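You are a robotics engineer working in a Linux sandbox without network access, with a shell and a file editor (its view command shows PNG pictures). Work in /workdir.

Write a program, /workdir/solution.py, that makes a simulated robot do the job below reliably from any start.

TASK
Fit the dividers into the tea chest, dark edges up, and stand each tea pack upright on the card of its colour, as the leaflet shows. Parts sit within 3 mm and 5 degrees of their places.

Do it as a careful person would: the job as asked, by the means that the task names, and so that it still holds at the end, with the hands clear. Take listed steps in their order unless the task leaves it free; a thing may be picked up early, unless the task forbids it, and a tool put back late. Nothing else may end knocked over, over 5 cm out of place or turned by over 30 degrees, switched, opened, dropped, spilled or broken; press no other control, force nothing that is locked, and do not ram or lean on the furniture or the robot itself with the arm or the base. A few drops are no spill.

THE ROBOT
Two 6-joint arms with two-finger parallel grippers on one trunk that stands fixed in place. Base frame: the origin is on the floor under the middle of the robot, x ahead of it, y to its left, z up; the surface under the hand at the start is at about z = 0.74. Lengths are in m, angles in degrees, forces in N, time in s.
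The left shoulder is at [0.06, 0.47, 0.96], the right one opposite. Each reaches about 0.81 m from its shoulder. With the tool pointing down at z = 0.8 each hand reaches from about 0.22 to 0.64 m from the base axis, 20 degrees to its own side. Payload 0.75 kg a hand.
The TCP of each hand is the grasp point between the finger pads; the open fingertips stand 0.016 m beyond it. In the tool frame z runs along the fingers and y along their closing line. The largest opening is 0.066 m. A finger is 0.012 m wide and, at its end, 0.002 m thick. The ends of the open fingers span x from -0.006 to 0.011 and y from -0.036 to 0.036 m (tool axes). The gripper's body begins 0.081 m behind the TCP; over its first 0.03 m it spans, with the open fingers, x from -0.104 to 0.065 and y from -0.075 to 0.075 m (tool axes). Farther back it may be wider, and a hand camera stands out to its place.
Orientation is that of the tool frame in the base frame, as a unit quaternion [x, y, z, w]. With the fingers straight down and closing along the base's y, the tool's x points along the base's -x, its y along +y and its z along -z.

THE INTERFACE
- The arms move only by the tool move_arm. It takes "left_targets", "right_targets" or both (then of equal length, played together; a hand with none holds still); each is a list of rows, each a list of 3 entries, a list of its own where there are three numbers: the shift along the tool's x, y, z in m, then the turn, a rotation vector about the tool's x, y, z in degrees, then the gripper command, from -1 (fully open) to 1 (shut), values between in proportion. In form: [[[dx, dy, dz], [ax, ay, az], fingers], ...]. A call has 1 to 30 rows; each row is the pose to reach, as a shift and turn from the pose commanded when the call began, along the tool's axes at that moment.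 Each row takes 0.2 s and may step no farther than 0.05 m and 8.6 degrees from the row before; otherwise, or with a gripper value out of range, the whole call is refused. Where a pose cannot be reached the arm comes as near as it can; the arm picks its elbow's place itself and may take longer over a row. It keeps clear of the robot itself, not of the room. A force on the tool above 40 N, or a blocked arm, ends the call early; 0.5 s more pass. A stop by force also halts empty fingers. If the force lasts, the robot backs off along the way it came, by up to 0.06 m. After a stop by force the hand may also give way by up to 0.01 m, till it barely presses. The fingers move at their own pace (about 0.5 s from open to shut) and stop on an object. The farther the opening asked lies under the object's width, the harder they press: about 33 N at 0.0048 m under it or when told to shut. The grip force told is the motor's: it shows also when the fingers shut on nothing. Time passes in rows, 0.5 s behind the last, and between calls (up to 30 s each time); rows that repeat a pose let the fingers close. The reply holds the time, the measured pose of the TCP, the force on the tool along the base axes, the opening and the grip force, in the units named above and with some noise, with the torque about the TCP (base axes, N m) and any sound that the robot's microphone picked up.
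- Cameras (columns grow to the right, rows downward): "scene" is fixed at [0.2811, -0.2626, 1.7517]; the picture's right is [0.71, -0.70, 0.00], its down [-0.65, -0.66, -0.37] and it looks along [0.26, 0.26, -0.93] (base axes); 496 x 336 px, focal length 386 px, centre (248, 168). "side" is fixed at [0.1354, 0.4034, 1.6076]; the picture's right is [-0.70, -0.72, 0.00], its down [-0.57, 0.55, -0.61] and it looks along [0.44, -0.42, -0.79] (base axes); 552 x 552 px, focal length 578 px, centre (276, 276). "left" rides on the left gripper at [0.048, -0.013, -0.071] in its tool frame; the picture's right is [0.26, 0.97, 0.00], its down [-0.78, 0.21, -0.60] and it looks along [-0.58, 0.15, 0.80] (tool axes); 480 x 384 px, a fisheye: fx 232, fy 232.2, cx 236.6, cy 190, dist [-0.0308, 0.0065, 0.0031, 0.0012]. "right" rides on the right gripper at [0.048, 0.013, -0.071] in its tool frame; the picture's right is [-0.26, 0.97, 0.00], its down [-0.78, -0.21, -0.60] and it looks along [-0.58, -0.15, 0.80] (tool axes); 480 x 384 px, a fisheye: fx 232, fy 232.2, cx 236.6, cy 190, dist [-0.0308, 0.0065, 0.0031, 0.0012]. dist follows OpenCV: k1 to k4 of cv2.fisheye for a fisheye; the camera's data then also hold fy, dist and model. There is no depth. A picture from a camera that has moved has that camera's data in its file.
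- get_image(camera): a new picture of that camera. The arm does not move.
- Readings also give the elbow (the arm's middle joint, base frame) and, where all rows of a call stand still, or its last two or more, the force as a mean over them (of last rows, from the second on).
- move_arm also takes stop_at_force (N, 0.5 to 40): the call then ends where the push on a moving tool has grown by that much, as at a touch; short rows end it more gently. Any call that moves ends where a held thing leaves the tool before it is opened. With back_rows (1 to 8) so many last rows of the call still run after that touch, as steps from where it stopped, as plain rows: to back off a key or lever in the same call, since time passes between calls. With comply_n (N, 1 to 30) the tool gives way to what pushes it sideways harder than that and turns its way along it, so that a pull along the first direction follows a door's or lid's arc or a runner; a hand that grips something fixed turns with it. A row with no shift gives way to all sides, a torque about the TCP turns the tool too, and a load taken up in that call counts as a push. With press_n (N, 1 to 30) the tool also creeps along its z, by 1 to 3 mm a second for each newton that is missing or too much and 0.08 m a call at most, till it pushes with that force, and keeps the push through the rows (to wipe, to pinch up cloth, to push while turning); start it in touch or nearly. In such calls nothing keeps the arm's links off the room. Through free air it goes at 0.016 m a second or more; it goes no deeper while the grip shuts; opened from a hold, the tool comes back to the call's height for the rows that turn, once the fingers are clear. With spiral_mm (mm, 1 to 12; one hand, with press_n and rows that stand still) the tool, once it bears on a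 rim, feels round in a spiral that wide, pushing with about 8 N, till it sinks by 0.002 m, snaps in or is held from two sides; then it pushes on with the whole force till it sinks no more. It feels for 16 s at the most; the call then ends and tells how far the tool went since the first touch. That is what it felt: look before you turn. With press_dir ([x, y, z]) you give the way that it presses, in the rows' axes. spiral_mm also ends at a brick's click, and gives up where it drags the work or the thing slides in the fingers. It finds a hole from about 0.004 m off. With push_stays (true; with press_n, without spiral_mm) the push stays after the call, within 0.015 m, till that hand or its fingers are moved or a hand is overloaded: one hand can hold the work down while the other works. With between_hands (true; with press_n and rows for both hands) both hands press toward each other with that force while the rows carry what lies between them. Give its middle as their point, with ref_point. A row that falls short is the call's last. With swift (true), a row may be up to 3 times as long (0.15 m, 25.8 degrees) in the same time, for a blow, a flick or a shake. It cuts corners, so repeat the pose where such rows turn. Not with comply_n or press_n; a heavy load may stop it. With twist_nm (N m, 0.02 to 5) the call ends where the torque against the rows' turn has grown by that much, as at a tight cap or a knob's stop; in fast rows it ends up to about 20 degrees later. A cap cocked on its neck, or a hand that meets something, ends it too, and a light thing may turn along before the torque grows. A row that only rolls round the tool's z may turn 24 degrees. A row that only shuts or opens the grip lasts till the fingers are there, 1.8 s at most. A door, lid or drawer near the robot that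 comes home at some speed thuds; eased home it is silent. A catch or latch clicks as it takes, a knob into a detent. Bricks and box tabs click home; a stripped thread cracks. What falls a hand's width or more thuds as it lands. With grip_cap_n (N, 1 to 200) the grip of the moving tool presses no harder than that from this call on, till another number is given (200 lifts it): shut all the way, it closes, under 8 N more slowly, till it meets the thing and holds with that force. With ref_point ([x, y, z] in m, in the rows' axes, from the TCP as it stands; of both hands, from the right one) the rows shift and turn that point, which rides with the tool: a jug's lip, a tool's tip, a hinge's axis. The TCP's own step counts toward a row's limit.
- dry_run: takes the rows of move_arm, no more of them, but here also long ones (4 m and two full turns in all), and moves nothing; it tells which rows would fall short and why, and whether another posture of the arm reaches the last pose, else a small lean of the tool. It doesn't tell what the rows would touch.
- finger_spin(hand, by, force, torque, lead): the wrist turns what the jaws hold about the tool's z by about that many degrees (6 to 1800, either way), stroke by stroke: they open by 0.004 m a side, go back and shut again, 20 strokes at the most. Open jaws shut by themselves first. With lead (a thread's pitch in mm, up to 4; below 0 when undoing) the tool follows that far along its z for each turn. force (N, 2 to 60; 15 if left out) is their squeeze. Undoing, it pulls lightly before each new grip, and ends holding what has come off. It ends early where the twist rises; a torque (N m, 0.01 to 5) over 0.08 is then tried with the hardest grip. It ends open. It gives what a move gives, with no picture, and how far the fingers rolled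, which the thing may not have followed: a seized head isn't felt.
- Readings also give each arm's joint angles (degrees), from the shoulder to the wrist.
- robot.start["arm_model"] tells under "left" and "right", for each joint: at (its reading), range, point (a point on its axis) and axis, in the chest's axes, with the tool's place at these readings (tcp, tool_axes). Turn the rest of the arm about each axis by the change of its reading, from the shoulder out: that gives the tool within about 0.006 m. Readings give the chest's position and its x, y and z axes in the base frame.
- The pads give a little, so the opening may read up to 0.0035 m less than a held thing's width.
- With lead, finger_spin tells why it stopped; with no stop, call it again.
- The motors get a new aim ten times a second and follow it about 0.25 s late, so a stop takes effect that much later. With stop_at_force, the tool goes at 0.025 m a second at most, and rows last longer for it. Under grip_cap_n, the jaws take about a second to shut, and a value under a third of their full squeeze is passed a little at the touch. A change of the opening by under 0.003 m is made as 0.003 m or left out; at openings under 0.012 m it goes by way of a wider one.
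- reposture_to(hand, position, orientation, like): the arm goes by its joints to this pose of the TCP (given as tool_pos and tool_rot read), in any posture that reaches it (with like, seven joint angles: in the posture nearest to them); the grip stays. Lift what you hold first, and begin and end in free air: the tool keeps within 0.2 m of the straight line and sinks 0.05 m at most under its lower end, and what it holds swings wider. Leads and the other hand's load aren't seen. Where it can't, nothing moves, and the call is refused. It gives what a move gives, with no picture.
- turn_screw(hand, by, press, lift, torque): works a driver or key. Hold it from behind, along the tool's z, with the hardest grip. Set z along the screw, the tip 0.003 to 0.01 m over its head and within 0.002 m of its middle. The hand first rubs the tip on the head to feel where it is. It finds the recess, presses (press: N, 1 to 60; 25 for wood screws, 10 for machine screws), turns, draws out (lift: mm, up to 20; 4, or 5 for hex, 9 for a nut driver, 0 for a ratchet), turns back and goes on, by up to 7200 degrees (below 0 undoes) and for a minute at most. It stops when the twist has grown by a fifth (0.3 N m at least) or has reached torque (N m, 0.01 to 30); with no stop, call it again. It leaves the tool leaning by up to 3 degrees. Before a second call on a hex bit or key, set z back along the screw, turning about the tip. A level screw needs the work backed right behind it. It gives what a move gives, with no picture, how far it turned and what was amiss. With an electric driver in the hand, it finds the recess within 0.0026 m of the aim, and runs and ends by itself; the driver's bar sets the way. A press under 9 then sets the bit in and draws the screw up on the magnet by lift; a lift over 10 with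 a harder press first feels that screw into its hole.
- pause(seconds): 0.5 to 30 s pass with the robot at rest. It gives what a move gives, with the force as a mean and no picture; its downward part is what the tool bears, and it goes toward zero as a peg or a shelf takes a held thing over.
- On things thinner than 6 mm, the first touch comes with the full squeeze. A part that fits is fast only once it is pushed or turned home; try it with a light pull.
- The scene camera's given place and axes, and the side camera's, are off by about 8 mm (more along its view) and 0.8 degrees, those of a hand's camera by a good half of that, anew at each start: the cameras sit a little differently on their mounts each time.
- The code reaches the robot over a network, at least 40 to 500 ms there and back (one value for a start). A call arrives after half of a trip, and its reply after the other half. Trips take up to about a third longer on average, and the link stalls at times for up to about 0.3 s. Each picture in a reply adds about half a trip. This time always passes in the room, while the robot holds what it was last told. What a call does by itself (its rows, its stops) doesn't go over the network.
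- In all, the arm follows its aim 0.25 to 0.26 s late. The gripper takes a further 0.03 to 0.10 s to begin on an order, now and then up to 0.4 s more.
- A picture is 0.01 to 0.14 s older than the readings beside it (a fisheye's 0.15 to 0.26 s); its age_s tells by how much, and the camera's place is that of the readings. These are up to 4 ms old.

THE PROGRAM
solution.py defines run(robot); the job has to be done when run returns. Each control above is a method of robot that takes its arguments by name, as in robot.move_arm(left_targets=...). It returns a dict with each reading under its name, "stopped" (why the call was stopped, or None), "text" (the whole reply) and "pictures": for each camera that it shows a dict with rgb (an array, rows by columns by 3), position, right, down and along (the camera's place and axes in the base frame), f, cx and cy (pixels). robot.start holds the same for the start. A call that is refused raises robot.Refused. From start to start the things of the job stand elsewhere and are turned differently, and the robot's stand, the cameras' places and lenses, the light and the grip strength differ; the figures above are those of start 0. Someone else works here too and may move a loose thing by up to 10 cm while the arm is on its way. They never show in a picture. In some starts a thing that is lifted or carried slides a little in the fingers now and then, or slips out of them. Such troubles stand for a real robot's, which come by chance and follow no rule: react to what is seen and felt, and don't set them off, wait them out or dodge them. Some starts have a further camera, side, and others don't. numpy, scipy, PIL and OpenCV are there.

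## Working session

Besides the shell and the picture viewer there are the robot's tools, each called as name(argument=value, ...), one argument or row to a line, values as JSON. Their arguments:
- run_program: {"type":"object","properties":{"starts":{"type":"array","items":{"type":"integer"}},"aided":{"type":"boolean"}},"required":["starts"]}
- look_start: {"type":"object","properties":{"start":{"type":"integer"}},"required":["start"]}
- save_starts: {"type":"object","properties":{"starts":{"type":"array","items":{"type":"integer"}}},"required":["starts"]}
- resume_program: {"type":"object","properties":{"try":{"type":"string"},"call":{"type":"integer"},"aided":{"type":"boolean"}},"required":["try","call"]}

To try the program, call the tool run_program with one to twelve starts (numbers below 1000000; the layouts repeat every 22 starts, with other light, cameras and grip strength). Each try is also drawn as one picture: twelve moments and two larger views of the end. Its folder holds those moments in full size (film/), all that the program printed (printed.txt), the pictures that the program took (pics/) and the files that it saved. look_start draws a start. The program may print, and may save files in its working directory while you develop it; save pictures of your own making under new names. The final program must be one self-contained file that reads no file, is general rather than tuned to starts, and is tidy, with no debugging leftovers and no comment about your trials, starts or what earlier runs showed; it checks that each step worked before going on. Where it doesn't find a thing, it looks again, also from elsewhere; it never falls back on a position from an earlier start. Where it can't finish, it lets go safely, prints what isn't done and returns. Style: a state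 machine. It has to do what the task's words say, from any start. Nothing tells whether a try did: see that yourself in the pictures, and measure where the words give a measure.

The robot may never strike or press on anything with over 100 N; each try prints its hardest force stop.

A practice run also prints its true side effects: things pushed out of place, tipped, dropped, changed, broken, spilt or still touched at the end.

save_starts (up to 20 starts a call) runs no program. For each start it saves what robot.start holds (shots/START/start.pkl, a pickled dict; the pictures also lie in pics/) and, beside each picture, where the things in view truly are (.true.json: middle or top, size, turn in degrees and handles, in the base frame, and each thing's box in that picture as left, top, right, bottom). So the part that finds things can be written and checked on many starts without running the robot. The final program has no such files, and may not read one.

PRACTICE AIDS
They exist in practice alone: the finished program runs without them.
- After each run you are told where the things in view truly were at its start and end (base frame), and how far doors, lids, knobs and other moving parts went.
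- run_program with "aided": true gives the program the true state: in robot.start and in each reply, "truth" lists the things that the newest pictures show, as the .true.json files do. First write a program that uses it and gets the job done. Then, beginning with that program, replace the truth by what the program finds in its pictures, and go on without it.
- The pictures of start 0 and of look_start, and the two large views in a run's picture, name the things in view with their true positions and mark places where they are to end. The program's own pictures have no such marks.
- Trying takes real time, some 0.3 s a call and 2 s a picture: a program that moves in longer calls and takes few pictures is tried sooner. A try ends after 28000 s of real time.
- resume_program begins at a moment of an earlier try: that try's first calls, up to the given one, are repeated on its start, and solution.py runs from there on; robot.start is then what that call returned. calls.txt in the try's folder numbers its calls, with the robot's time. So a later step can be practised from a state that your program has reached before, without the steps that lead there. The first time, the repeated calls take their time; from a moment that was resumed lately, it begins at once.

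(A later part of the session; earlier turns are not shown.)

```bash
cd /workdir && cat src/90_job.py && cat devtail.py
```

```text
# ---------------------------------------------------------------- the job

def clearance(chest, tray):
    """The gap (mm) between the chest and a tray at these poses."""
    border = carry(inverse(tray) @ chest, patch(CHEST_X + 1, CHEST_Y + 1, 0, 2))[:, :2] / MM
    beyond = abs(border) - (TRAY_X - 20, TRAY_Y - 20)
    return (np.linalg.norm(np.maximum(beyond, 0), axis=1) + np.minimum(beyond.max(1), 0)).min() - 20


class Job:
    """The state machine: each state does one step, checks it, and returns the next state."""

    TRIES = 4
    ROUND_CHEST = (-160, 20, 120, 0, 5), (-150, 180, 150, 55, 0), (-70, 70, 220, 40, 15), (-20, 120, 140, 90, 10)
    ROUND_LOST_THING = (40, 0, 190, 20, -5), (-70, -50, 180, 0, 10), (-10, 100, 180, 70, 5)
    ELSEWHERE = (0, 0, 0), (10, 50, -40), (10, -70, 20), (0, 0, 100)

    def __init__(self, robot):
        self.robot, self.world = robot, World()
        self.left, self.right = Arm(robot, "left"), Arm(robot, "right")
        self.arm, self.part, self.sequel, self.rim = None, None, None, None
        self.homes, self.failures, self.adjustments = {}, Counter(), Counter()
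        self.agenda = [self.survey, self.bring_tray, self.bring_chest, self.fit_long_divider, self.fit_short_dividers,
                       self.return_tray, self.fit_packs, self.inspect, self.fit_packs, self.return_chest, self.finish]

    def run(self):
        state = self.agenda[0]
        while state is not None:
            try:
                state = state()
            except (Setback, self.robot.Refused) as setback:
                print(f"{state.__name__}: {setback}")
                state = self.after_setback(state)

    def step_done(self):
        self.agenda.pop(0)
        self.part = None
        return self.agenda[0]

    def after_setback(self, state):
        self.failures[state, self.part] += 1
        if state in (self.give_up, self.finish):
            return self.report
        return self.back_off if self.failures[state, self.part] < self.TRIES else self.give_up

    def use(self, arm):
        if self.arm not in (arm, None):
            lift_clear(self.arm, CLEAR + 0.06, 30.0)
            park(self.arm)
        self.arm = arm
        return arm

    def view(self, frame, x, y, z, yaw, lean):
        """Look with the hand in use from this place near the frame; y and yaw count toward that arm's side."""
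        arm = self.arm
        if not self.holding():
            arm.opening = FULL_OPENING
        place = offset(x, arm.sign * y, z) @ turn("z", -arm.sign * yaw) @ leaning(lean)
        travel(arm, within_reach(arm, frame @ place))
        return arm.look()

    # ------------------------------------------------------------ getting ready

    def survey(self):
        """Find things roughly; each new attempt looks with other cameras and from other places."""
        if self.arm is None:
            park(self.left)
            park(self.right)
        self.use(None)
        attempt = self.failures[self.survey, None] + self.failures[self.calibrate, None]
        fixed = [] if attempt % 2 else ["scene", "side"][:attempt + 1]
        views = [View(self.robot.get_image(camera=camera)["pictures"][camera])
                 for camera in fixed if camera in self.robot.start["pictures"]]
        for arm, y, yaw in ((self.left, 30, 20), (self.right, 150, 0)) if attempt else ():
            self.use(arm)
            views.append(self.view(shift(np.mean(BENCH[:2]), 0, TABLE), -50, y, 420 - 20 * attempt, yaw, 0))
        self.world.survey(views)
        return self.calibrate

    def calibrate(self):
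        """Measure both arms against the chest, read its cards, and look at each tray from above."""
        world, views, sightings, overviews = self.world, [], [], []
        rough = world.chest.frame
        for arm, things in ((self.right, [*world.packs, world.tea_tray]),
                            (self.left, [world.holder, world.divider_tray])):
            travel(self.use(arm), shift(0.33, arm.sign * 0.25, 0.92) @ turn("z", -arm.sign * 60) @ DOWN)
            arm.find_mount()
            for place in self.ROUND_CHEST:
                view = self.view(world.chest.standing(), *place)
                world.locate(view, world.chest, rough=True)
                sightings.append((arm, arm.angles, inverse(arm.frame) @ world.chest.frame))
                views.append((view, world.chest.frame))
            overviews.append((arm, self.view(things[-1].standing(), -40, 0, 240, 0, 0), arm.angles - arm.bias, things))
        world.read_cards(views)
        world.chest.frame = find_biases((self.left, self.right), sightings)
        for arm, view, angles, things in overviews:
            view.place = arm.linkage.forward(angles + arm.bias)[0] @ arm.mount
            for thing in things:
                thing.frame = shift(*(world.chest.frame - rough)[:2, 3]) @ thing.frame
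            for thing in things:
                with suppress(Setback):
                    world.locate(view, thing)
                thing.frame = thing.standing()
        return self.step_done()

    def slide(self, thing, hold, width, goal):
        grasp(self.world, self.arm, thing, hold, width, width + 21, 200, (75, 28))
        drag(self.world, self.arm, thing, goal)
        if gap(thing.standing(), goal)[0] > 0.03:
            raise Setback(f"the {thing.name} did not slide all the way")

    def bring_tray(self):
        """Draw the dividers' tray closer if the long divider is out of reach."""
        world, holder, long = self.world, self.world.holder, self.world.dividers[0]
        tool = offset(z=70) @ long.frame @ long.hold(5)
        pull = (within_reach(self.left, tool) - tool)[:2, 3]
        world.divider_tray.ride(holder)
        if pull.any():
            self.rim = (world.divider_tray.local @ offset(2 - TRAY_X, 0, TRAY_FLOOR + 1)
                        @ turn("y", -8) @ turn("z", -90) @ leaning(0))
            self.homes.setdefault(holder, holder.standing())
            self.use(self.left)
            self.slide(holder, self.rim, 4.0, shift(*(pull + 0.02 * unit(pull))) @ holder.standing())
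        return self.step_done()

    def bring_chest(self):
        """Draw the chest to where both hands reach all of it."""
        world, chest = self.world, self.world.chest

        def merit(frame):
            slack = min(self.left.linkage.slack(frame @ offset(-PITCH / 2, -PITCH, 40) @ leaning(20)),
                        self.right.linkage.slack(frame @ offset(ROW, 1.5 * PITCH, 140) @ leaning(25)))
            return slack + min(0, *(clearance(frame, tray.frame) - 15 for tray in (world.tea_tray, world.divider_tray)))

        self.homes.setdefault(chest, chest.standing())
        goal = max((shift(WORK_X, y, TABLE) @ turn("z", 3) for y in np.arange(-0.08, 0.08, 0.005)), key=merit)
        arm = self.use(self.left if chest.frame[1, 3] > 0 else self.right)
        wall = (offset((WALL + LINING) / 2 - CHEST_X, arm.sign * 13, CHEST_TOP - 18)
                @ turn("y", -8) @ turn("z", -90 * arm.sign))
        hold = max((wall @ leaning(lean) for lean in (5, 15, 25, 35)),
                   key=lambda hold: ease(arm, chest.frame @ hold, goal @ hold))
        self.slide(chest, hold, WALL + LINING, goal)
        return self.step_done()

    # ------------------------------------------------------------ the parts

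    def next_of(self, parts):
        """Go on with the next of these parts; one that lies away from the chest waits till its neighbours are gone."""
        def waits(part):
            return part.lying() and gap(part.frame, self.world.chest.frame)[0] > 0.17

        self.part = min((part for part in parts if not part.checked), key=waits, default=None)
        if self.part is None:
            return self.step_done()
        if self.part.carrier is self.world.chest:
            return self.check_part
        if self.part.lying():
            return self.pick_fallen_divider if self.part in self.world.dividers else self.pick_fallen_pack
        return self.pick_part

    def fit_long_divider(self):
        return self.next_of(self.world.dividers[:1])

    def fit_short_dividers(self):
        return self.next_of(self.world.dividers[1:])

    def fit_packs(self):
        return self.next_of(self.world.packs)

    def pick_part(self):
        self.sequel = self.fit_part
        pick(self.world, self.use(self.left if self.part in self.world.dividers else self.right), self.part)
        return self.sequel

    def pick_fallen_divider(self):
        self.sequel = self.change_hands
        pick_flat(self.world, self.use(self.left), self.part, self.failures[self.pick_fallen_divider, self.part])
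        return self.sequel

    def change_hands(self):
        hand_over(self.world, self.left, self.right, self.part)
        self.arm, self.sequel = self.right, self.fit_part
        return self.sequel

    def pick_fallen_pack(self):
        self.sequel = self.put_part_down
        pick_toppled(self.world, self.use(self.right), self.part, self.failures[self.pick_fallen_pack, self.part])
        return self.sequel

    def put_part_down(self):
        if self.part in self.world.packs:
            set_aside(self.world, self.arm, self.part)
        else:
            put_down(self.arm, self.part, self.beside_chest())
        raise Setback(f"the {self.part.name} was put down for a new hold")

    def fit_part(self):
        fitting = (DividerFitting if self.part in self.world.dividers else PackFitting)(self.world, self.arm, self.part)
        fitting.run()
        fitting.let_go()
        return self.check_part

    def check_part(self):
        part, arm = self.part, self.arm
        arm.opening = FULL_OPENING
        view = hover(self.world, arm, part, easiest_hold(arm, part, part.frame), 55)
        if part.error() > (part.TOLERANCE if self.adjustments[part] < 3 else 3.0):
            return self.adjust_part
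        if part in self.world.dividers:
            part.local = part.seat
        elif part.astray and (self.world.lettering(view, part) or 1.0) < 0.2:
            raise Setback(f"the {part.name} stands on its head")
        part.checked = True
        return self.agenda[0]

    def adjust_part(self):
        """Take a part that is in the chest by its top, and centre it or push it home."""
        world, arm, part = self.world, self.arm, self.part
        self.adjustments[part] += 1
        self.sequel = self.fit_part
        if self.adjustments[part] > 6:
            raise Setback(f"the {part.name} stays {part.error():.1f} mm off")
        fitting = (DividerFitting if part in world.dividers else PackFitting)(world, arm, part)
        fitting.take_again()
        fitting.finish()
        fitting.let_go()
        return self.check_part

    def inspect(self):
        """Have the packs checked once more, as one may have been nudged while its neighbour went in."""
        for pack in self.world.packs:
            pack.checked = False
        return self.step_done()

    # ------------------------------------------------------------ setbacks

    def holding(self):
        return self.part is not None and self.part.carrier is self.arm and self.arm.width > self.part.WIDTH - 5

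    def beside_chest(self):
        side = self.arm.sign
        return self.world.chest.standing() @ offset(15 - CHEST_X, side * 2.1 * CHEST_Y) @ turn("z", -90 * side)

    def back_off(self):
        """Get the hand clear."""
        arm, part = self.arm, self.part
        if arm is None:
            return self.agenda[0]
        arm.relax()
        if self.holding():
            if self.sequel == self.fit_part and (part.tilt() > part.ASKEW or self.failures[self.fit_part, part] == 2):
                self.sequel = self.put_part_down
            lift_clear(arm, TABLE + (part.size[2] + 85) * MM)
        else:
            if part is not None and part.carrier is arm:
                part.ride(None)
            arm.grip(max(arm.opening, arm.width + 8))
            lift_clear(arm)
        return self.get_bearings

    def get_bearings(self):
        """Look for the chest or the holder if it was missed, each time from another side; then pick the job up."""
        place = self.ROUND_LOST_THING[(1 + self.failures[self.get_bearings, self.part]) % 3]
        for thing in self.world.chest, self.world.holder:
            if thing.lost:
                self.world.locate(self.view(offset(z=40) @ thing.standing(), *place), thing)
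        if self.holding():
            return self.sequel
        return self.agenda[0] if self.part is None else self.seek_part

    def seek_part(self):
        """Look for the part from three sides; each new attempt looks from elsewhere and farther around."""
        attempt = self.failures[self.seek_part, self.part]
        spot = shift(*self.part.frame[:2, 3], TABLE) @ offset(*self.ELSEWHERE[attempt])
        views = [self.view(spot, *place) for place in self.ROUND_LOST_THING]
        self.world.seek(views, self.part, 0.16 + 0.05 * attempt)
        return self.agenda[0]

    def give_up(self):
        """Put down what is held and go on to tidying up."""
        arm, held, self.part = self.arm, self.holding() and self.part, None
        self.agenda = [step for step in self.agenda[1:] if step in (self.return_tray, self.return_chest, self.finish)]
        if held:
            reached = ease(arm, held.origin @ inverse(held.local)) > 0
            with suppress(Setback):
                put_down(arm, held, held.origin if reached else self.beside_chest())
        if arm is not None:
            arm.grip(max(arm.opening, arm.width + 8))
            lift_clear(arm)
        return self.agenda[0]

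    # ------------------------------------------------------------ tidying up

    def return_tray(self):
        holder = self.world.holder
        if holder in self.homes:
            self.use(self.left)
            self.slide(holder, self.rim, 4.0, self.homes[holder])
            del self.homes[holder]
        return self.step_done()

    def return_chest(self):
        chest = self.world.chest
        if chest in self.homes:
            self.use(self.left if self.homes[chest][1, 3] > -0.01 else self.right)
            self.world.locate(self.view(chest.standing(), -CHEST_X - 20, 0, 140, 0, 15), chest)
            if np.less(gap(chest.standing(), self.homes[chest]), (0.035, 27)).all():
                del self.homes[chest]
            elif self.adjustments[chest] < 3:
                return self.push_chest
        return self.step_done()

    def push_chest(self):
        chest = self.world.chest
        self.adjustments[chest] += 1
        push(self.arm, chest, self.homes[chest])
        return self.return_chest

    def finish(self):
        self.use(None)
        return self.report

    def report(self):
        for part in self.world.dividers + self.world.packs:
            if not part.checked:
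                print(f"Not done: the {part.name} is not in its place.")
        for thing in self.homes:
            print(f"Not done: the {thing.name} is not back where it stood.")


def run(robot):
    Job(robot).run()


# ---- development recorder
import pickle as _pickle, traceback as _tb
class _Rec:
    def __init__(s,r):
        s.r=r; s.start=r.start; s.Refused=r.Refused; s.log=[('start',{},s.slim(r.start))]
    def slim(s,rep):
        rep=dict(rep); rep['pictures']={k:{**d,'rgb':cv2.imencode('.png',d['rgb'])[1]} for k,d in rep.get('pictures',{}).items()}; return rep
    def __getattr__(s,name):
        def call(**kw):
            try: rep=getattr(s.r,name)(**kw)
            except s.r.Refused as e:
                s.log.append((name,kw,str(e))); raise
            s.log.append((name,kw,s.slim(rep))); return rep
        return call
_run=run
def run(robot):
    global REC
    REC=_Rec(robot)
    try: _run(REC)
    finally: _pickle.dump(REC.log,open('log.pkl','wb'))
```

```bash
cd /workdir && cat src/10_geometry.py src/30_parts.py src/40_arm.py
```

```text
"""Fit the dividers into the tea chest and stand each tea pack on the card of its colour.

A fixed camera finds the things roughly; the hand cameras then fit their outlines closely. The chest is
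drawn into reach, the left hand fits the dividers, the right hand the packs, and the chest is pushed back.
The state machine that does this is Job, at the end of the file.

Poses are 4 x 4 matrices in m. The sizes of things, the finger openings and small distances are in mm.
"""

from collections import Counter
from contextlib import suppress
from copy import deepcopy
from itertools import product

import cv2
import numpy as np
from scipy.ndimage import grey_dilation
from scipy.optimize import least_squares, linear_sum_assignment
from scipy.spatial.transform import Rotation

MM = 0.001


# ---------------------------------------------------------------- geometry

def pose(rotation=np.eye(3), position=(0, 0, 0)):
    frame = np.eye(4)
    frame[:3, :3], frame[:3, 3] = rotation, position
    return frame


def shift(x=0.0, y=0.0, z=0.0):
    return pose(position=(x, y, z))


def offset(x=0.0, y=0.0, z=0.0):
    """A shift given in mm."""
    return shift(x * MM, y * MM, z * MM)


def turn(axis, degrees):
    return pose(Rotation.from_euler(axis, degrees, degrees=True).as_matrix())


def inverse(frame):
    return pose(frame[:3, :3].T, -frame[:3, :3].T @ frame[:3, 3])


def carry(frame, points):
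    return np.asarray(points, float) @ frame[:3, :3].T + frame[:3, 3]


def from_vector(vector):
    """A frame from a shift (m) and a rotation vector (rad)."""
    return pose(Rotation.from_rotvec(vector[3:]).as_matrix(), vector[:3])


def to_vector(frame):
    return np.r_[frame[:3, 3], Rotation.from_matrix(frame[:3, :3]).as_rotvec()]


def orthonormal(columns):
    left, _, right = np.linalg.svd(np.array(columns, float).T)
    return left @ right


def unit(vectors):
    return vectors / (np.linalg.norm(vectors, axis=-1, keepdims=True) + 1e-12)


def heading(frame):
    return np.degrees(np.arctan2(frame[1, 0], frame[0, 0]))


def wrapped(degrees, period=360.0):
    return (degrees + period / 2) % period - period / 2


def gap(first, second):
    """Distance (m) and angle (degrees) between two frames."""
    vector = to_vector(inverse(first) @ second)
    return np.linalg.norm(vector[:3]), np.degrees(np.linalg.norm(vector[3:]))


def blend(first, second, share):
    return first @ from_vector(share * to_vector(inverse(first) @ second))


def doubt(millimetres, degrees, frame=np.eye(4)):
    """Covariance of a pose that is unsure by so much along and about the axes of frame."""
    sigma = np.r_[np.broadcast_to(millimetres, 3) * MM, np.radians(np.broadcast_to(degrees, 3))]
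    rotation = frame[:3, :3]
    lever = np.cross(frame[:3, 3], rotation.T).T
    adjoint = np.block([[rotation, lever], [np.zeros((3, 3)), rotation]])
    return adjoint @ np.diag(sigma ** 2) @ adjoint.T


# ---------------------------------------------------------------- the parts (mm)

CHEST_X, CHEST_Y, CHEST_TOP = 86.0, 104.0, 59.2
WALL, LINING, LINING_TOP, FLOOR, FEET = 8.0, 3.8, 57.2, 11.0, 5.0
SLOT, PITCH, ROW = 9.4, 48.0, 39.0
CARD_X, CARD_Y = 28.2, 16.2
LONG, SHORT, THICKNESS, DIVIDER_TOP, NOTCH = 191.0, 155.0, 8.0, 46.0, 9.0
PACK = np.array([64.5, 34.5, 82.0])
HOLDER_X, HOLDER_Y, HOLDER_FLOOR, HOLDER_TOP, RAIL = 109.7, 59.8, 6.0, 17.8, 11.6
HOLDER_SLOTS = (-90.0, -30.0, 30.0, 90.0)
TRAY_X, TRAY_Y, TRAY_FLOOR, TRAY_TOP = 167.5, 135.0, 4.0, 12.0
COMPARTMENTS = [(x, k * PITCH) for x in (ROW, -ROW) for k in (1.5, 0.5, -0.5, -1.5)]
COLOURS = [*HUES, "white", "black"]

FINGER_PARTS = (
    [(8.3, 0, 16), (-1.5, 0, 15), (8.3, 1.5, 16), (17, 4, -27), (17, 20.5, -27), (-17, 4, -27), (-17, 20.5, -27)],
    [(17, 4, -27), (-17, 4, -27), (19, 36, -30), (-18, 36, -30), (23, 42, -42), (-23, 42, -42),
     (25, 34, -62), (-30, 34, -62), (25, 6, -62), (-30, 6, -62)])


def hand_points(opening):
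    """Points on the outside of the fingers and of the gripper's body, in the tool frame."""
    finger = [(x, y, 16 - up) for up in range(0, 43, 6)
              for x in (8.3 + 0.2 * up, 3.5, -1.2 - 0.37 * up) for y in (0, 1.4 + 0.44 * up)] + FINGER_PARTS[1]
    finger = np.add(finger, (0, opening / 2, 0))
    body = list(product(np.linspace(-104, 65, 7), np.linspace(-75, 75, 7), (-81, -120, -160, -200)))
    return np.vstack([finger, finger * (1, -1, 1), body, *product((35, 65), (-30, 0, 30), [-64])]) * MM


def finger_shape(opening):
    shape = Shape()
    for sign in (-1, 1):
        def corner(x, y, z):
            return x, sign * (opening / 2 + y), z
        shape.line(corner(7.0, -0.05, 14.8), corner(-0.7, -0.1, 14.7), (0, sign, -1), "finger", 1.5)
        shape.line(corner(-1.19, -0.1, 14.72), corner(-22.68, 5.96, -44.0), (0.2, sign, 0), "finger", 3.0)
        shape.line(corner(8.27, 1.34, 16.0), corner(16.67, 19.89, -26.0), (-1, 0, 0), "finger", 3.0)
    return shape


def fixtures_shape():
    """The bench and the robot's own body, in the base frame."""
    shape = Shape()
    shape.box((0, -1000, 0), (1000, 1000, TABLE / MM))
    shape.box((-180, -1000, 0), (180, 1000, 835))
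    return shape


def chest_shape(eye=None):
    shape = Shape()
    shape.box((-CHEST_X, -CHEST_Y, FEET), (CHEST_X, CHEST_Y, FLOOR))
    for angle in (0, 90, 180, 270):
        deep, wide, slots = (CHEST_Y, CHEST_X, [0]) if angle % 180 else (CHEST_X, CHEST_Y, [-PITCH, 0, PITCH])
        side, face = Shape(), deep - WALL - LINING
        side.box((deep - WALL, -wide, FEET), (deep, wide, CHEST_TOP))
        contour = FEET if eye is not None and carry(turn("z", -angle), eye)[0] > deep * MM else CHEST_TOP
        side.line((deep, WALL - wide, contour), (deep, wide - WALL, contour), (-1, 0, 0), "dark")
        ends = [WALL + LINING - wide, *(y + s * SLOT / 2 for y in slots for s in (-1, 1)), wide - WALL - LINING]
        for start, end in zip(ends[::2], ends[1::2]):
            side.box((face, start, 0), (deep - WALL, end, LINING_TOP))
            side.rectangle(face, deep - WALL, start, end, LINING_TOP, "light", "xX")
        for y in slots:
            for sign in (-1, 1):
                edge = y + sign * SLOT / 2
                side.line((face, edge, FLOOR), (face, edge, LINING_TOP), (0, sign, 0), "light", 6.0)
                side.line((face, edge, LINING_TOP), (deep - WALL, edge, LINING_TOP), (0, sign, 0), "light")
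        shape.add(side, turn("z", angle))
    for x, y in COMPARTMENTS:
        shape.rectangle(x - CARD_X, x + CARD_X, y - CARD_Y, y + CARD_Y, FLOOR + 0.3, "card", spacing=6.0)
    return shape


def divider_shape(length, eye=None):
    """A divider standing dark edge up: the long one notched on top, a short one underneath."""
    shape, half, side = Shape(), length / 2, THICKNESS / 2
    notches = (-PITCH, 0, PITCH) if length == LONG else (0,)
    ends = [-half, *(x + s * NOTCH / 2 for x in notches for s in (-1, 1)), half]
    heights = (0, DIVIDER_TOP / 2) if length == LONG else (DIVIDER_TOP / 2, DIVIDER_TOP)
    far = eye is not None and np.hypot(eye[1], eye[2] - DIVIDER_TOP * MM) > 75 * MM
    shape.box((-half, -side, heights[0]), (half, side, heights[1]))
    for start, end in zip(ends[::2], ends[1::2]):
        shape.box((start, -side, 0), (end, side, DIVIDER_TOP))
        strip = start + 1, end - 1, 1 - side, side - 1, DIVIDER_TOP + 0.2
        shape.rectangle(*strip, "far strip" if far else "strip", "yY", 2.5)
        shape.rectangle(*strip, "far strip" if far else "strip end", "xX", 0.4)
    if eye is not None:
        near = np.copysign(side, eye[1])
        if abs(eye[1]) > (side + 4) * MM:
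            shape.line((-half, near, 0), (half, near, 0), (0, 0, 1), "wood")
            for sign in (-1, 1):
                y = -near if sign * eye[0] > half * MM else near
                shape.line((sign * half, y, 0), (sign * half, y, DIVIDER_TOP), (-sign, -np.sign(y), 0), "wood")
        if abs(eye[1]) > eye[2]:
            shape.line((-half, near, DIVIDER_TOP), (half, near, DIVIDER_TOP), (0, 0, -1), "wood")
            for x, sign in product(notches, (-1, 1)):
                start, end = ((x + sign * NOTCH / 2, near, DIVIDER_TOP - z) for z in heights)
                shape.line(start, end, (sign, 0, 0), "light", 1.5)
    return shape


def holder_shape(eye=None):
    shape = Shape()
    shape.box((-HOLDER_X, -HOLDER_Y, 0), (HOLDER_X, HOLDER_Y, HOLDER_FLOOR))
    shape.rectangle(-HOLDER_X, HOLDER_X, RAIL - HOLDER_Y, HOLDER_Y - RAIL, HOLDER_FLOOR, "light", "xX", 3.0)
    ends = [-HOLDER_X, *(x + s * RAIL / 2 for x in HOLDER_SLOTS for s in (-1, 1)), HOLDER_X]
    for sign in (-1, 1):
        for start, end in zip(ends[::2], ends[1::2]):
            inner, outer = sign * (HOLDER_Y - RAIL), sign * HOLDER_Y
            shape.box((start, inner, 0), (end, outer, HOLDER_TOP))
            shape.rectangle(start, end, inner, outer, HOLDER_TOP, "light", spacing=3.0)
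    return shape


def tray_shape(eye=None):
    shape = Shape()
    shape.box((-TRAY_X, -TRAY_Y, 0), (TRAY_X, TRAY_Y, TRAY_FLOOR))
    for sign in (-1, 1):
        shape.box((sign * TRAY_X, -TRAY_Y, 0), (sign * (TRAY_X - 4), TRAY_Y, TRAY_TOP - 1))
        shape.box((-TRAY_X, sign * TRAY_Y, 0), (TRAY_X, sign * (TRAY_Y - 4), TRAY_TOP - 1))
    shape.rectangle(-TRAY_X, TRAY_X, 25 - TRAY_Y, TRAY_Y - 25, TRAY_TOP - 1, "tray", "xX")
    shape.rectangle(25 - TRAY_X, TRAY_X - 25, -TRAY_Y, TRAY_Y, TRAY_TOP - 1, "tray", "yY")
    return shape


def pack_shape(colour, eye=None):
    shape = Shape()
    shape.box(PACK * (-0.5, -0.5, 0), PACK * (0.5, 0.5, 1), eye, colour, colour + " crease", 2.5)
    return shape


def patch(half_x, half_y, z, band=None, at=(0, 0)):
    """Points that fill a level rectangle, or only a band along its border."""
    points = grid((-half_x, half_x, -half_y, half_y), z, 2.0).reshape(-1, 3)
    if band:
        points = points[(abs(points[:, 0]) > half_x - band) | (abs(points[:, 1]) > half_y - band)]
    return (points + (*at, 0)) * MM


def chest_layers():
    return [("brown", 0.8, patch(CHEST_X, CHEST_Y, CHEST_TOP, 12)),
            ("brown", -0.8, patch(CHEST_X + 14, CHEST_Y + 14, CHEST_TOP, 12)),
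            ("wood", 1.0, patch(CHEST_X - WALL, CHEST_Y - WALL, LINING_TOP - 12, 8)),
            ("cool", 1.0, patch(CHEST_X - 16, CHEST_Y - 16, FLOOR)),
            ("table", -0.5, patch(CHEST_X, CHEST_Y, FLOOR))]


def holder_layers():
    return [("wood", 0.5, patch(HOLDER_X, HOLDER_Y, HOLDER_TOP)),
            ("wood", 0.5, patch(HOLDER_X, HOLDER_Y, HOLDER_TOP, 12)),
            ("wood", -0.8, patch(HOLDER_X + 24, HOLDER_Y + 24, HOLDER_TOP, 20))]


def tray_layers():
    return [("table", -1.0, patch(TRAY_X, TRAY_Y, TRAY_TOP, 24)),
            ("brown", 0.5, patch(TRAY_X, TRAY_Y, TRAY_TOP, 24)),
            ("table", 0.5, patch(TRAY_X + 20, TRAY_Y + 20, TRAY_TOP, 18))]


def box_layers(colour, size):
    half_x, half_y, height = size * (0.5, 0.5, 1)
    body = 0.0 if colour == "white" else 0.3
    return [(colour, 1 - body, patch(half_x, half_y, height, 8)),
            (colour, body, patch(half_x, half_y, 0.3 * height)),
            (colour, -0.8, patch(half_x + 10, half_y + 10, height, 8))]


# ---------------------------------------------------------------- the arms

FULL_OPENING = 66.0
FINGERTIPS = offset(3.5, 0, 16)
FINGER_WAIST = np.array([12.0, 0.0, -2.0]) * MM
DOWN = turn("y", 180)
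JOINTS = [0, 1, 3, 4, 5, 6]


class Setback(Exception):
    """A step did not work out; the state machine decides how to go on."""


def leaning(degrees):
    """The tool with its fingertips at the origin, pointing down, its wrist tipped toward the camera's side (-x)."""
    return turn("y", -degrees) @ DOWN @ inverse(FINGERTIPS)


class Linkage:
    """Forward and inverse kinematics of one arm."""

    TIGHTEST_ELBOW, STRAIGHTEST_WRIST = 155.0, 11.0

    def __init__(self, start, side):
        model, base = start["arm_model"][side], np.array(start["chest position"])
        self.zero = np.array(model["at"])[JOINTS]
        self.limits = np.array(model["range"], float)[JOINTS]
        self.limits[2, 1], self.limits[4, 0] = self.TIGHTEST_ELBOW, self.STRAIGHTEST_WRIST
        self.points = np.array(model["point"])[JOINTS] + base
        self.axes = unit(np.array(model["axis"])[JOINTS])
        self.tool = pose(orthonormal(model["tool_axes"]), model["tcp"] + base)
        self.shoulder, self.wrist = self.points[1], carry(inverse(self.tool), self.points[4])
        self.span = np.linalg.norm(self.points[[1, 4]] - self.points[2], axis=1).sum()

    def forward(self, angles):
        frame, points, axes = np.eye(4), [], []
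        rotations = Rotation.from_rotvec(self.axes * (angles - self.zero)[:, None], degrees=True).as_matrix()
        for point, axis, rotation in zip(self.points, self.axes, rotations):
            points.append(carry(frame, point))
            axes.append(frame[:3, :3] @ axis)
            frame = frame @ pose(rotation, point - rotation @ point)
        frame = frame @ self.tool
        return frame, np.radians(np.hstack([np.cross(axes, frame[:3, 3] - points), axes])).T

    def solve(self, target, angles):
        for _ in range(25):
            frame, jacobian = self.forward(angles)
            error = np.r_[target[:3, 3] - frame[:3, 3], to_vector(target @ inverse(frame))[3:]]
            if abs(error).max() < 1e-6:
                break
            step = np.linalg.solve(jacobian.T @ jacobian + 1e-9 * np.eye(6), jacobian.T @ error)
            angles = angles + step * min(1.0, 25.0 / abs(step).max())
        return angles

    def slack(self, target):
        """The degrees that the joints have to spare at a pose; below zero it is out of reach."""
        spare = 250 * (0.99 - np.linalg.norm(carry(target, self.wrist) - self.shoulder) / self.span)
        if spare < 0:
            return spare - 20
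        angles = self.solve(target, self.zero)
        return min(spare, *(angles - self.limits[:, 0]), *(self.limits[:, 1] - angles))


class Arm:
    """One arm with its gripper and camera; frame is the pose of its tool.

    The joints read off by a bias, which is found from pictures. Each joint also trails its command
    by a lag that depends on the way it last turned; the lags are learnt from the readings.
    """

    BIAS = 1.2, 0.4, 0.5, 2.5, 2.5, 2.5
    LEAST_TURN = np.array([0.03, 0.05, 0.08, 0.1, 0.12, 0.15])
    LEARNING = [0.45, 0.45, 0.45, 0.15, 0.15, 0.3], [0, 0.3, 0.3, 0.1, 0.1, 0]

    def __init__(self, robot, side):
        self.robot, self.side = robot, side
        self.sign = 1 if side == "left" else -1
        self.linkage = Linkage(robot.start, side)
        self.bias = np.zeros(6)
        self.lag = np.array([[0.2, 1.7, 0.9, 0.07, 0.03, 0.2], [-0.25, 0.25, 0.15, -0.07, -0.03, -0.2]])
        self.note(robot.start)
        self.command, self.opening = self.frame, FULL_OPENING
        self.told_mount = inverse(self.frame) @ View.told_place(robot.start["pictures"][side])
        self.mount, self.balance = self.told_mount, None

    def read(self, reading, angles):
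        self.angles = self.linkage.solve(reading, angles) + self.bias
        self.frame = self.linkage.forward(self.angles)[0]

    def note(self, reply):
        rotation = Rotation.from_quat(reply[f"{self.side}_tool_rot"]).as_matrix()
        self.read(pose(rotation, reply[f"{self.side}_tool_pos"]), np.array(reply[f"{self.side}_joint angles"])[JOINTS])
        self.width = reply[f"{self.side}_width"] / MM
        self.pressing = np.linalg.norm(reply[f"{self.side}_ft_force"]) > 15

    def send(self, commands, **options):
        fingers = float(np.clip(1 - 2 * self.opening / FULL_OPENING, -1, 1))
        for first in range(0, len(commands), 30):
            batch = commands[first:first + 30]
            steps = [to_vector(inverse(self.command) @ command) for command in batch]
            rows = [[step[:3].tolist(), np.degrees(step[3:]).tolist(), fingers] for step in steps]
            reply = self.robot.move_arm(**{f"{self.side}_targets": rows}, **options)
            self.note(reply)
            self.command = batch[-1]
            if reply["stopped"] or "out of reach" in reply["text"]:
                self.command = self.linkage.forward(self.angles - self.bias)[0]
                if not reply["stopped"]:
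                    self.swing(self.linkage.forward(self.angles - self.bias - self.lag.mean(0))[0])
                raise Setback(f"the {self.side} arm stopped: {reply['stopped'] or 'out of reach'}")

    def move(self, *targets, pace=30.0, free=True):
        """Go through the targets in straight lines, at pace mm a row; free means that nothing is touched."""
        commands, start, angles, way = [self.command], self.frame, self.angles, np.zeros(6)
        for target in targets:
            if target is not self.frame and self.linkage.slack(target) < 0:
                raise Setback(f"the {self.side} arm does not reach {target[:3, 3].round(2)}")
            distance, angle = gap(start, target)
            count = int(max(distance / MM / pace, angle / min(7.0, pace / 3))) + 1
            for share in np.arange(1, count + 1) / count:
                following = self.linkage.solve(blend(start, target, share), angles)
                way = np.sign(following - angles) * (abs(following - angles) * count > self.LEAST_TURN)
                angles = following
                lag = self.lag.mean(0) + way * (self.lag[1] - self.lag[0]) / 2
                last, command = commands[-1], self.linkage.forward(angles - self.bias - lag)[0]
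                parts = int(max(np.divide(gap(last, command), (0.048, 8.3)))) + 1
                commands += [blend(last, command, part / parts) for part in range(1, parts + 1)]
            start = target
        self.send(commands[1:] + commands[-1:])
        if free and not self.pressing:
            error = np.clip(self.angles - angles, -1, 1) * abs(way)
            self.lag += error * np.where(way * np.array([[-1], [1]]) > 0, *self.LEARNING)

    def miss(self, target, point=(0, 0, 0)):
        """How far (mm) a point of the tool frame is from where the target has it; height counts less."""
        return np.linalg.norm((carry(self.frame, point) - carry(target, point)) * (1, 1, 0.5)) / MM

    def settle(self, target, tolerance=1.0, point=(0, 0, 0), pace=10.0, tries=4):
        for _ in range(tries):
            if self.miss(target, point) > tolerance:
                self.move(target, pace=pace)
            if self.pressing:
                return self.relax()

    def rise(self, millimetres, pace=15.0):
        self.move(offset(z=millimetres) @ self.frame, pace=pace)

    def relax(self):
        """Stop pushing."""
        self.move(self.frame, free=False)

    def grip(self, opening, force=None):
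        self.opening = opening
        self.send([self.command] * 2, **({"grip_cap_n": force} if force else {}))

    def swing(self, target):
        """Go to the target by the joints, which also makes the commanded pose known."""
        like = np.zeros(7)
        like[JOINTS] = self.linkage.solve(target, self.angles)
        self.note(self.robot.reposture_to(hand=self.side, position=target[:3, 3].tolist(), like=like.tolist(),
                                          orientation=Rotation.from_matrix(target[:3, :3]).as_quat().tolist()))
        self.command = target

    def picture(self):
        return self.robot.get_image(camera=self.side)["pictures"][self.side]

    def look(self):
        picture = self.picture()
        self.read(View.told_place(picture) @ inverse(self.told_mount), self.angles)
        view = View(picture, self.frame @ self.mount, self.balance)
        self.balance = view.balance
        for sign in (-1, 1):
            for part in FINGER_PARTS:
                view.cover(np.add(part, (0, self.width / 2, 0)) * (MM, sign * MM, MM), self.frame)
        return view

    def find_mount(self):
        """Find how the camera sits on the hand from the outline of the fingers."""
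        frame, covariance, quality = np.eye(4), doubt((4, 4, 8), 0.45, self.told_mount), []
        for opening in (FULL_OPENING, 35.0):
            self.grip(opening)
            view = View(self.picture(), self.told_mount, np.ones(3))
            fit = Fit(view, lambda eye: finger_shape(self.width), frame, covariance)
            frame, covariance = fit.frame, fit.covariance
            quality.append(fit.quality)
        if min(quality) < 0.6:
            raise Setback(f"the {self.side} fingers are not to be seen")
        self.mount = inverse(frame) @ self.told_mount

    def correct(self, bias):
        self.bias, self.angles = self.bias + bias, self.angles + bias
        self.frame = self.linkage.forward(self.angles)[0]


def find_biases(arms, sightings):
    """Correct the arms by sightings (arm, angles, pose in the tool frame) of one thing; returns the thing's pose."""
    def thing(values):
        return shift(*values[12:14], TABLE) @ turn("z", values[14])

    def errors(values):
        biases = dict(zip(arms, values[:12].reshape(2, 6)))
        misses = [to_vector(seen @ inverse(thing(values)) @ arm.linkage.forward(angles + biases[arm])[0])
                  for arm, angles, seen in sightings]
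        return np.r_[np.ravel(misses / np.repeat([0.7 * MM, np.radians(0.15)], 3)), values[:12] / np.tile(Arm.BIAS, 2)]

    result = least_squares(errors, np.r_[np.zeros(12), np.mean(BENCH[:2]), 0, 0])
    if abs(result.fun).max() > 10:
        raise Setback("the views of the chest do not agree")
    for arm, bias in zip(arms, result.x[:12].reshape(2, 6)):
        arm.correct(bias)
    return thing(result.x)
```

```bash
cd /workdir && cat src/50_world.py
```

```text
# ---------------------------------------------------------------- what is where

class Thing:
    """A thing and its pose. It moves along with its carrier: a hand, a tray, the holder or the chest."""

    def __init__(self, name, shape, layers=None, level=0.0):
        self.name, self.shape, self.layers = name, shape, layers
        self.level = TABLE + level * MM
        self.solid = shape(None)
        self.carrier, self.local, self.astray, self.lost = None, None, False, False

    @property
    def frame(self):
        return self.local if self.carrier is None else self.carrier.frame @ self.local

    @frame.setter
    def frame(self, frame):
        self.local = frame if self.carrier is None else inverse(self.carrier.frame) @ frame

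    def ride(self, carrier):
        frame = self.frame
        self.carrier = carrier
        self.frame = frame

    def standing(self):
        return shift(*self.frame[:2, 3], self.level) @ turn("z", heading(self.frame))


class Part(Thing):
    """A thing that goes into the chest; seat is its place there, origin where it was picked up."""

    ASKEW = 25  # the tilt in the fingers from which on it needs a new hold

    def __init__(self, name, shape, colour, size, seat=None):
        super().__init__(name, shape, box_layers(colour, size), TRAY_FLOOR)
        self.colour, self.size, self.middle = colour, size, offset(z=size[2] / 2)
        self.seat, self.origin, self.checked = seat, None, False

    def tilt(self):
        return np.degrees(np.arccos(np.clip(self.frame[2, 2], -1, 1)))

    def lying(self):
        return self.tilt() > 41

    def slide_toll(self, slide):
        """How much better a fit has to be for such a slide (mm) in the fingers to be believed."""
        return 0.08

    def error(self):
        """How far (mm) its middle is from its place in the chest; 5 degrees count as 3 mm."""
        distance, angle = gap(self.local @ self.middle, self.seat @ self.middle)
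        return max(distance / MM, 0.6 * angle)


class Divider(Part):
    WIDTH, OPENING, RELEASE, FORCE, DEPTH, LIFT, TOLERANCE = THICKNESS, 30.0, 18.0, 200, 24.0, 72.0, 2.6
    LEANS, PLAY = (5, 10, 15, 20, 25), ((1.5, 1.5, 1), (2, 0.3, 1))
    ATTITUDES = np.eye(4), turn("x", 90), turn("x", -90)

    def __init__(self, name, length, seat):
        size = np.array([length, THICKNESS, DIVIDER_TOP])
        super().__init__(f"{name} divider", lambda eye: divider_shape(length, eye), "wood", size, seat)
        self.length = length

    def hold(self, lean, depth=DEPTH):
        return offset(-PITCH / 2, 0, DIVIDER_TOP - depth) @ leaning(lean)

    def slide_toll(self, slide):
        """In its hard grip it seldom slides sideways or upward."""
        return min(0.25, 0.04 + 0.02 * abs(slide[0]) + 0.04 * max(0.0, slide[2]))

    def flat_holds(self):
        """The ways to take it across its height while it lies on a face."""
        face = self.middle @ turn("x", -90 * np.sign(self.frame[2, 1]))
        for x, lean, end, spin in product((PITCH / 2, self.length / 2 - 9), (0, 25), (-1, 1), (0, 180)):
            yield face @ offset(end * x, 0, -2.5) @ turn("y", end * lean) @ turn("z", spin) @ leaning(0)


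class Pack(Part):
    WIDTH, OPENING, RELEASE, FORCE, DEPTH, LIFT, TOLERANCE = PACK[1], 54.0, 39.0, 10, 25.0, 110.0, 2.0
    LEANS, PLAY = range(10, 46, 4), ((2, 2, 0.3), (0.3, 0.3, 2))
    ATTITUDES = np.eye(4), turn("x", 90), turn("y", 90)
    TIPPED = (20, 0), (30, 0), (40, 0), (40, 180), (50, 180), (0, 0), (0, 180), (-25, 0), (-25, 180)
    CREEP = 0.4  # how far it lags behind when the chest is pushed home

    def __init__(self, colour):
        super().__init__(f"{colour} pack", lambda eye: pack_shape(colour, eye), colour, PACK)

    def hold(self, lean, depth=DEPTH):
        return offset(0.5 * depth * np.tan(np.radians(lean)), 0, PACK[2] - depth) @ leaning(lean)

    def upper_face(self):
        """While it lies: the frame of its upper face, with x toward the pack's top, and that face's width."""
        beds = (self.middle @ turn("z", angle) @ turn("y", -90) for angle in range(0, 360, 90))
        bed = max(beds, key=lambda bed: (self.frame @ bed)[2, 2])
        _, width, height = PACK @ abs(bed[:3, :3])
        return bed @ offset(z=height / 2), width

    def swap_ends(self):
        self.local = self.local @ offset(z=PACK[2]) @ turn("x", 180)


class World:
    """The things of the job, and the ways to find them in pictures."""

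    def __init__(self):
        self.chest = Thing("chest", chest_shape, chest_layers())
        self.holder = Thing("divider holder", holder_shape, holder_layers(), TRAY_FLOOR)
        self.divider_tray = Thing("divider tray", tray_shape, tray_layers())
        self.tea_tray = Thing("tea tray", tray_shape, tray_layers())
        self.dividers = [Divider("long", LONG, offset(z=FLOOR) @ turn("z", -90))]
        for name, y in ("middle", 0), ("right", -PITCH), ("left", PITCH):
            self.dividers.append(Divider(name, SHORT, offset(0, y, FLOOR)))
        self.packs = [Pack(colour) for colour in COLOURS]
        self.fixtures = fixtures_shape()
        self.random = np.random.default_rng(0)

    def things(self):
        return [self.chest, self.holder, self.divider_tray, self.tea_tray, *self.dividers, *self.packs]

    def surroundings(self, thing, frame):
        """The solid of the other things near a frame, measured from that frame."""
        shape = Shape()
        for other in self.things():
            if thing not in (other, other.carrier) and gap(frame, other.frame)[0] < 0.25:
                shape.add(other.solid, inverse(frame) @ other.frame, edges=False)
        return shape

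    def room(self, thing, tool, opening):
        """The gap (mm) between a hand that takes the thing and everything else."""
        obstacles = self.surroundings(thing, tool).add(self.fixtures, inverse(tool))
        return obstacles.distance(hand_points(opening)).min() / MM

    def blocked(self, part, frame):
        """Whether the bench or another thing takes up the space of a part at this pose."""
        middle = frame @ part.middle
        sunk = (TABLE - middle[2, 3]) / MM + abs(frame[2, :3]) @ part.size / 2
        return sunk > 8 or self.surroundings(part, middle @ offset(15)).distance(np.zeros(3)) < 0.2 * part.WIDTH * MM

    def survey(self, views):
        """Find everything roughly in pictures of the whole bench."""
        def find(thing, area, least, headings=range(-45, 45, 3)):
            finds = (search(view, thing.layers, thing.level, area, headings) for view in views)
            thing.frame, score = max(finds, key=lambda found: found[1])
            if score < least:
                raise Setback(f"the {thing.name} was not found")
            return thing.frame[:2, 3]

        def rule_out(thing, half_x, half_y, heights):
            for view in views:
                view.cover(MM * np.array([*product((-half_x, half_x), (-half_y, half_y), heights)]), thing.frame, 1)

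        find(self.divider_tray, around(find(self.holder, BENCH, 0.4), 0.07), 0.0)
        rule_out(self.holder, HOLDER_X + 5, LONG / 2 + 5, (0, HOLDER_FLOOR + DIVIDER_TOP))
        find(self.chest, BENCH, 0.85)
        rule_out(self.chest, CHEST_X + 5, CHEST_Y + 5, (0, CHEST_TOP))
        spots = [find(pack, BENCH, 0.0, range(-90, 90, 30)) for pack in self.packs if pack.colour in HUES]
        middle = find(self.tea_tray, around(np.median(spots, axis=0), 0.1), 0.0)
        for pack in sorted(self.packs, key=lambda pack: COLOURS.index(pack.colour)):
            find(pack, around(middle, 0.16), 0.3, range(-90, 90, 10))
            rule_out(pack, *PACK[:2] / 2, PACK[2:])
        for divider, x in zip(self.dividers, HOLDER_SLOTS[::-1]):
            divider.carrier, divider.local = self.holder, offset(x, 0, HOLDER_FLOOR) @ turn("z", -90)

    def fit(self, view, thing, frame, covariance, loaded=True):
        """Fit a thing's outline; with loaded, the edges of the parts that it carries count too."""
        def outline(eye):
            shape = thing.shape(eye).add(self.surroundings(thing, frame), np.eye(4))
            for part in self.dividers + self.packs:
                if part.carrier is thing:
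                    seen = part.shape(carry(inverse(part.local), eye)) if part in self.packs else part.solid
                    shape.add(seen, part.local, loaded)
            return shape

        return Fit(view, outline, frame, covariance)

    def fit_widely(self, view, thing, frame, covariance, starts):
        """The best of several fits that start from poses scattered by the covariance."""
        steps = self.random.multivariate_normal(np.zeros(6), covariance, starts)
        fits = (self.fit(view, thing, frame @ from_vector(step), covariance / 4) for step in steps)
        return max(fits, key=lambda fit: fit.quality)

    def locate(self, view, thing, rough=False):
        """Find a standing thing near its last place or, failing that, anywhere within 12 cm of it."""
        def guesses():
            yield start
            headings = heading(start) + np.arange(-90, 90, 6)
            found, score = search(view, thing.layers, thing.level, around(start[:2, 3], 0.12), headings)
            if score > 0.2:
                yield found
            if thing in (self.chest, self.holder):  # their patterns repeat, so a fit may be some steps off
                steps = sorted(product(PITCH * np.arange(-2, 3), repeat=2), key=np.linalg.norm)
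                yield from [best.frame @ offset(*step) for step in steps[:5]]
                if best.quality < 0.6:
                    yield from (start @ offset(*step) for step in steps[1:21])
                    yield from [best.frame @ offset(*step) for step in steps[:9]]

        wide = doubt(12, 3) if rough else doubt((10, 10, 2), (0.6, 0.6, 8 if thing in self.packs else 3))
        start = thing.frame if rough else thing.standing()
        best = self.fit(view, thing, start, doubt(8, 1) if rough else doubt(2, (0.5, 0.5, 1)))
        for guess in guesses():
            if best.quality > 0.75:
                break
            fit = self.fit(view, thing, guess, wide)
            best = fit if fit.quality > best.quality + 0.02 else best
        thing.lost = best.quality < 0.5 and not rough
        if best.quality < (0.7 if rough else 0.5) or (thing in self.packs and self.blocked(thing, best.frame)):
            raise Setback(f"the {thing.name} is not to be seen")
        thing.frame = best.frame

    def follow_chest(self, view):
        """Keep track of the chest while a held part hides most of it."""
        close, wide = (self.fit(view, self.chest, self.chest.frame, doubt(*play, offset(z=LINING_TOP)), loaded=False)
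                       for play in (((1, 1, 0.6), (0.15, 0.15, 0.4)), (2.5, (0.3, 0.3, 0.6))))
        fit = wide if wide.quality > close.quality + 0.08 else close
        if fit.found > 0.62 * fit.count:
            self.chest.frame = fit.frame
        elif fit.count > 50:
            self.locate(view, self.chest)

    def find(self, view, thing):
        """Find a thing again: standing free, in the chest, in the holder, or astray."""
        if thing.carrier is None and not thing.astray:
            return self.locate(view, thing)
        if thing.carrier is self.chest:
            self.follow_chest(view)
        if thing.carrier is self.holder:
            self.locate(view, self.holder)
        seated = thing.carrier in (self.chest, self.holder)
        fit = self.fit(view, thing, thing.frame, doubt(*thing.PLAY) if seated else doubt(2, 1.5, thing.middle))
        if not seated and fit.quality < 0.6:
            fit = self.fit_widely(view, thing, thing.frame, doubt(4, 3, thing.middle), 12)
        if fit.quality < 0.5:
            raise Setback(f"the {thing.name} is not where it was")
        thing.frame = fit.frame

    def landings(self, view, part, reach):
        """The likeliest poses in which a part may have come down near its last place, judged by its colour."""
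        view, area, finds = deepcopy(view), around(part.frame[:2, 3], reach), []
        if part in self.dividers:
            for thing in {self.holder, *self.dividers} - {part}:
                for frame, low, high in thing.solid.boxes:
                    view.cover(list(product(*zip(low, high))), thing.frame @ frame, 1)
        for attitude, level in product(part.ATTITUDES, (TRAY_FLOOR, TRAY_FLOOR + HOLDER_TOP, CHEST_TOP)):
            size = abs(attitude[:3, :3]) @ part.size
            layers = box_layers("lit orange" if part.colour == "orange" else part.colour, size)
            found, score = search(view, layers, TABLE + level * MM, area, range(-90, 90, 6))
            finds.append((score, found @ offset(z=size[2] / 2) @ attitude @ inverse(part.middle)))
        return [frame for score, frame in sorted(finds, key=lambda entry: -entry[0])[:5] if score > 0.1]

    def seek(self, views, part, reach):
        """Find a lost part: the pose on which the views agree best."""
        def agreement(frame, covariance=doubt(0.7, 0.5)):
            if self.blocked(part, frame):
                return 0.0
            fits = [self.fit(view, part, frame, covariance) for view in views]
            return sum(fit.found for fit in fits) / np.hypot(sum(fit.count for fit in fits), 150)

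        def refined(frame):
            covariance = doubt(5, (10, 3, 3), part.middle)
            for view in views:
                fit = self.fit(view, part, frame, covariance)
                frame, covariance = fit.frame, 4 * fit.covariance + doubt(1, 1) if fit.count else covariance
            return agreement(frame), frame

        seat = self.chest.frame @ part.seat
        guesses = sum((self.landings(view, part, reach) for view in views), [part.frame, part.origin, seat])
        found = [refined(guess) for guess in guesses if guess is not None]
        for view, rank in product(2 * views, (0, 1, 2)):
            found.sort(key=lambda entry: -entry[0])
            quality, best = found[0]
            if quality < 0.8:
                found.append(refined(self.fit_widely(view, part, found[rank][1], doubt(12, 10, part.middle), 10).frame))
        self.dev = quality  # DEV
        fell_back = part.origin is not None and np.less(gap(best, part.origin), (0.02, 10)).all()
        if agreement(seat, doubt(*part.PLAY)) > max(0.55, quality - 0.08):
            part.carrier, part.local = self.chest, part.seat
        elif quality > (0.45 if fell_back else 0.62):
            part.carrier, part.local, part.astray = None, best, True
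        else:
            raise Setback(f"the {part.name} was not found")

    def locate_held(self, view, part):
        """Find how a part sits between the fingers, where it can slide and swing."""
        def merit(fit):
            slide = carry(inverse(part.frame) @ fit.frame, tips[:3, 3]) - tips[:3, 3]
            return fit.quality - part.slide_toll(slide / MM)

        swing = np.degrees(np.arctan2(-part.local[2, 0], part.local[0, 0]))
        part.local = shift(part.local[0, 3], 0, part.local[2, 3]) @ turn("y", swing)
        tips = inverse(part.local) @ FINGERTIPS
        best = self.fit(view, part, part.frame, doubt((0.7, 0.3, 0.7), (0.4, 0.7, 0.4), tips))
        slides = [offset(x, 0, z) for x, z in product((-5, 0, 5), (0, -6, -12))]
        swings = [tips @ turn("y", angle) @ inverse(tips) @ offset(z=z)
                  for angle, z in product(range(-72, 73, 12), (0, -16))]
        for guesses, enough, gain in (slides, 0.85, 0.0), (swings, 0.65, 0.07):
            if best.quality < enough:
                fit = max((self.fit(view, part, part.frame @ guess, doubt((2.5, 0.4, 4), (0.5, 5, 0.5), tips))
                           for guess in guesses), key=merit)
                best = fit if merit(fit) > best.quality + gain else best
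        if best.quality < 0.35:
            raise Setback(f"the {part.name} is not to be seen in the hand")
        part.frame = best.frame

    def colours(self, view, solid, frame, points):
        """The colours of those points of a frame that neither the solid nor the fingers hide."""
        shape = Shape().add(solid, np.eye(4), edges=False)
        shape.points, pixels = points, view.pixels(points, frame)[None]
        shown = shape.visible(carry(inverse(frame), view.place[:3, 3])) & (view.sample(view.free, pixels)[0] > 0)
        return view.sample(view.rgb, pixels)[0, shown]

    def lettering(self, view, pack):
        """How much the middle of a pack's top differs from its sides, or None if it is hidden."""
        solid = self.surroundings(pack, pack.frame).add(pack.solid, np.eye(4))
        bands = [self.colours(view, solid, pack.frame, patch(22, 2, PACK[2], at=(0, y))) for y in (0, -10, 10)]
        if min(map(len, bands)) < 15:
            return None
        middle, *sides = (band.mean(0) for band in bands)
        return np.linalg.norm(middle - np.mean(sides, 0)) / np.linalg.norm(middle + 10)

    def read_cards(self, views):
        """Give each pack the compartment whose card has its colour; views are (view, pose of the chest)."""
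        scores = []
        for compartment in COMPARTMENTS:
            card = patch(CARD_X - 4, CARD_Y - 4, FLOOR, at=compartment)
            colours = np.vstack([self.colours(view, self.chest.solid, frame, card) for view, frame in views])
            if not len(colours):
                raise Setback("a card is not to be seen")
            scores.append([likeness([colours], pack.colour).mean() for pack in self.packs])
        self.packs = [self.packs[index] for index in linear_sum_assignment(scores, maximize=True)[1]]
        for pack, compartment in zip(self.packs, COMPARTMENTS):
            pack.seat = offset(*compartment, FLOOR) @ offset(pack.CREEP)
```

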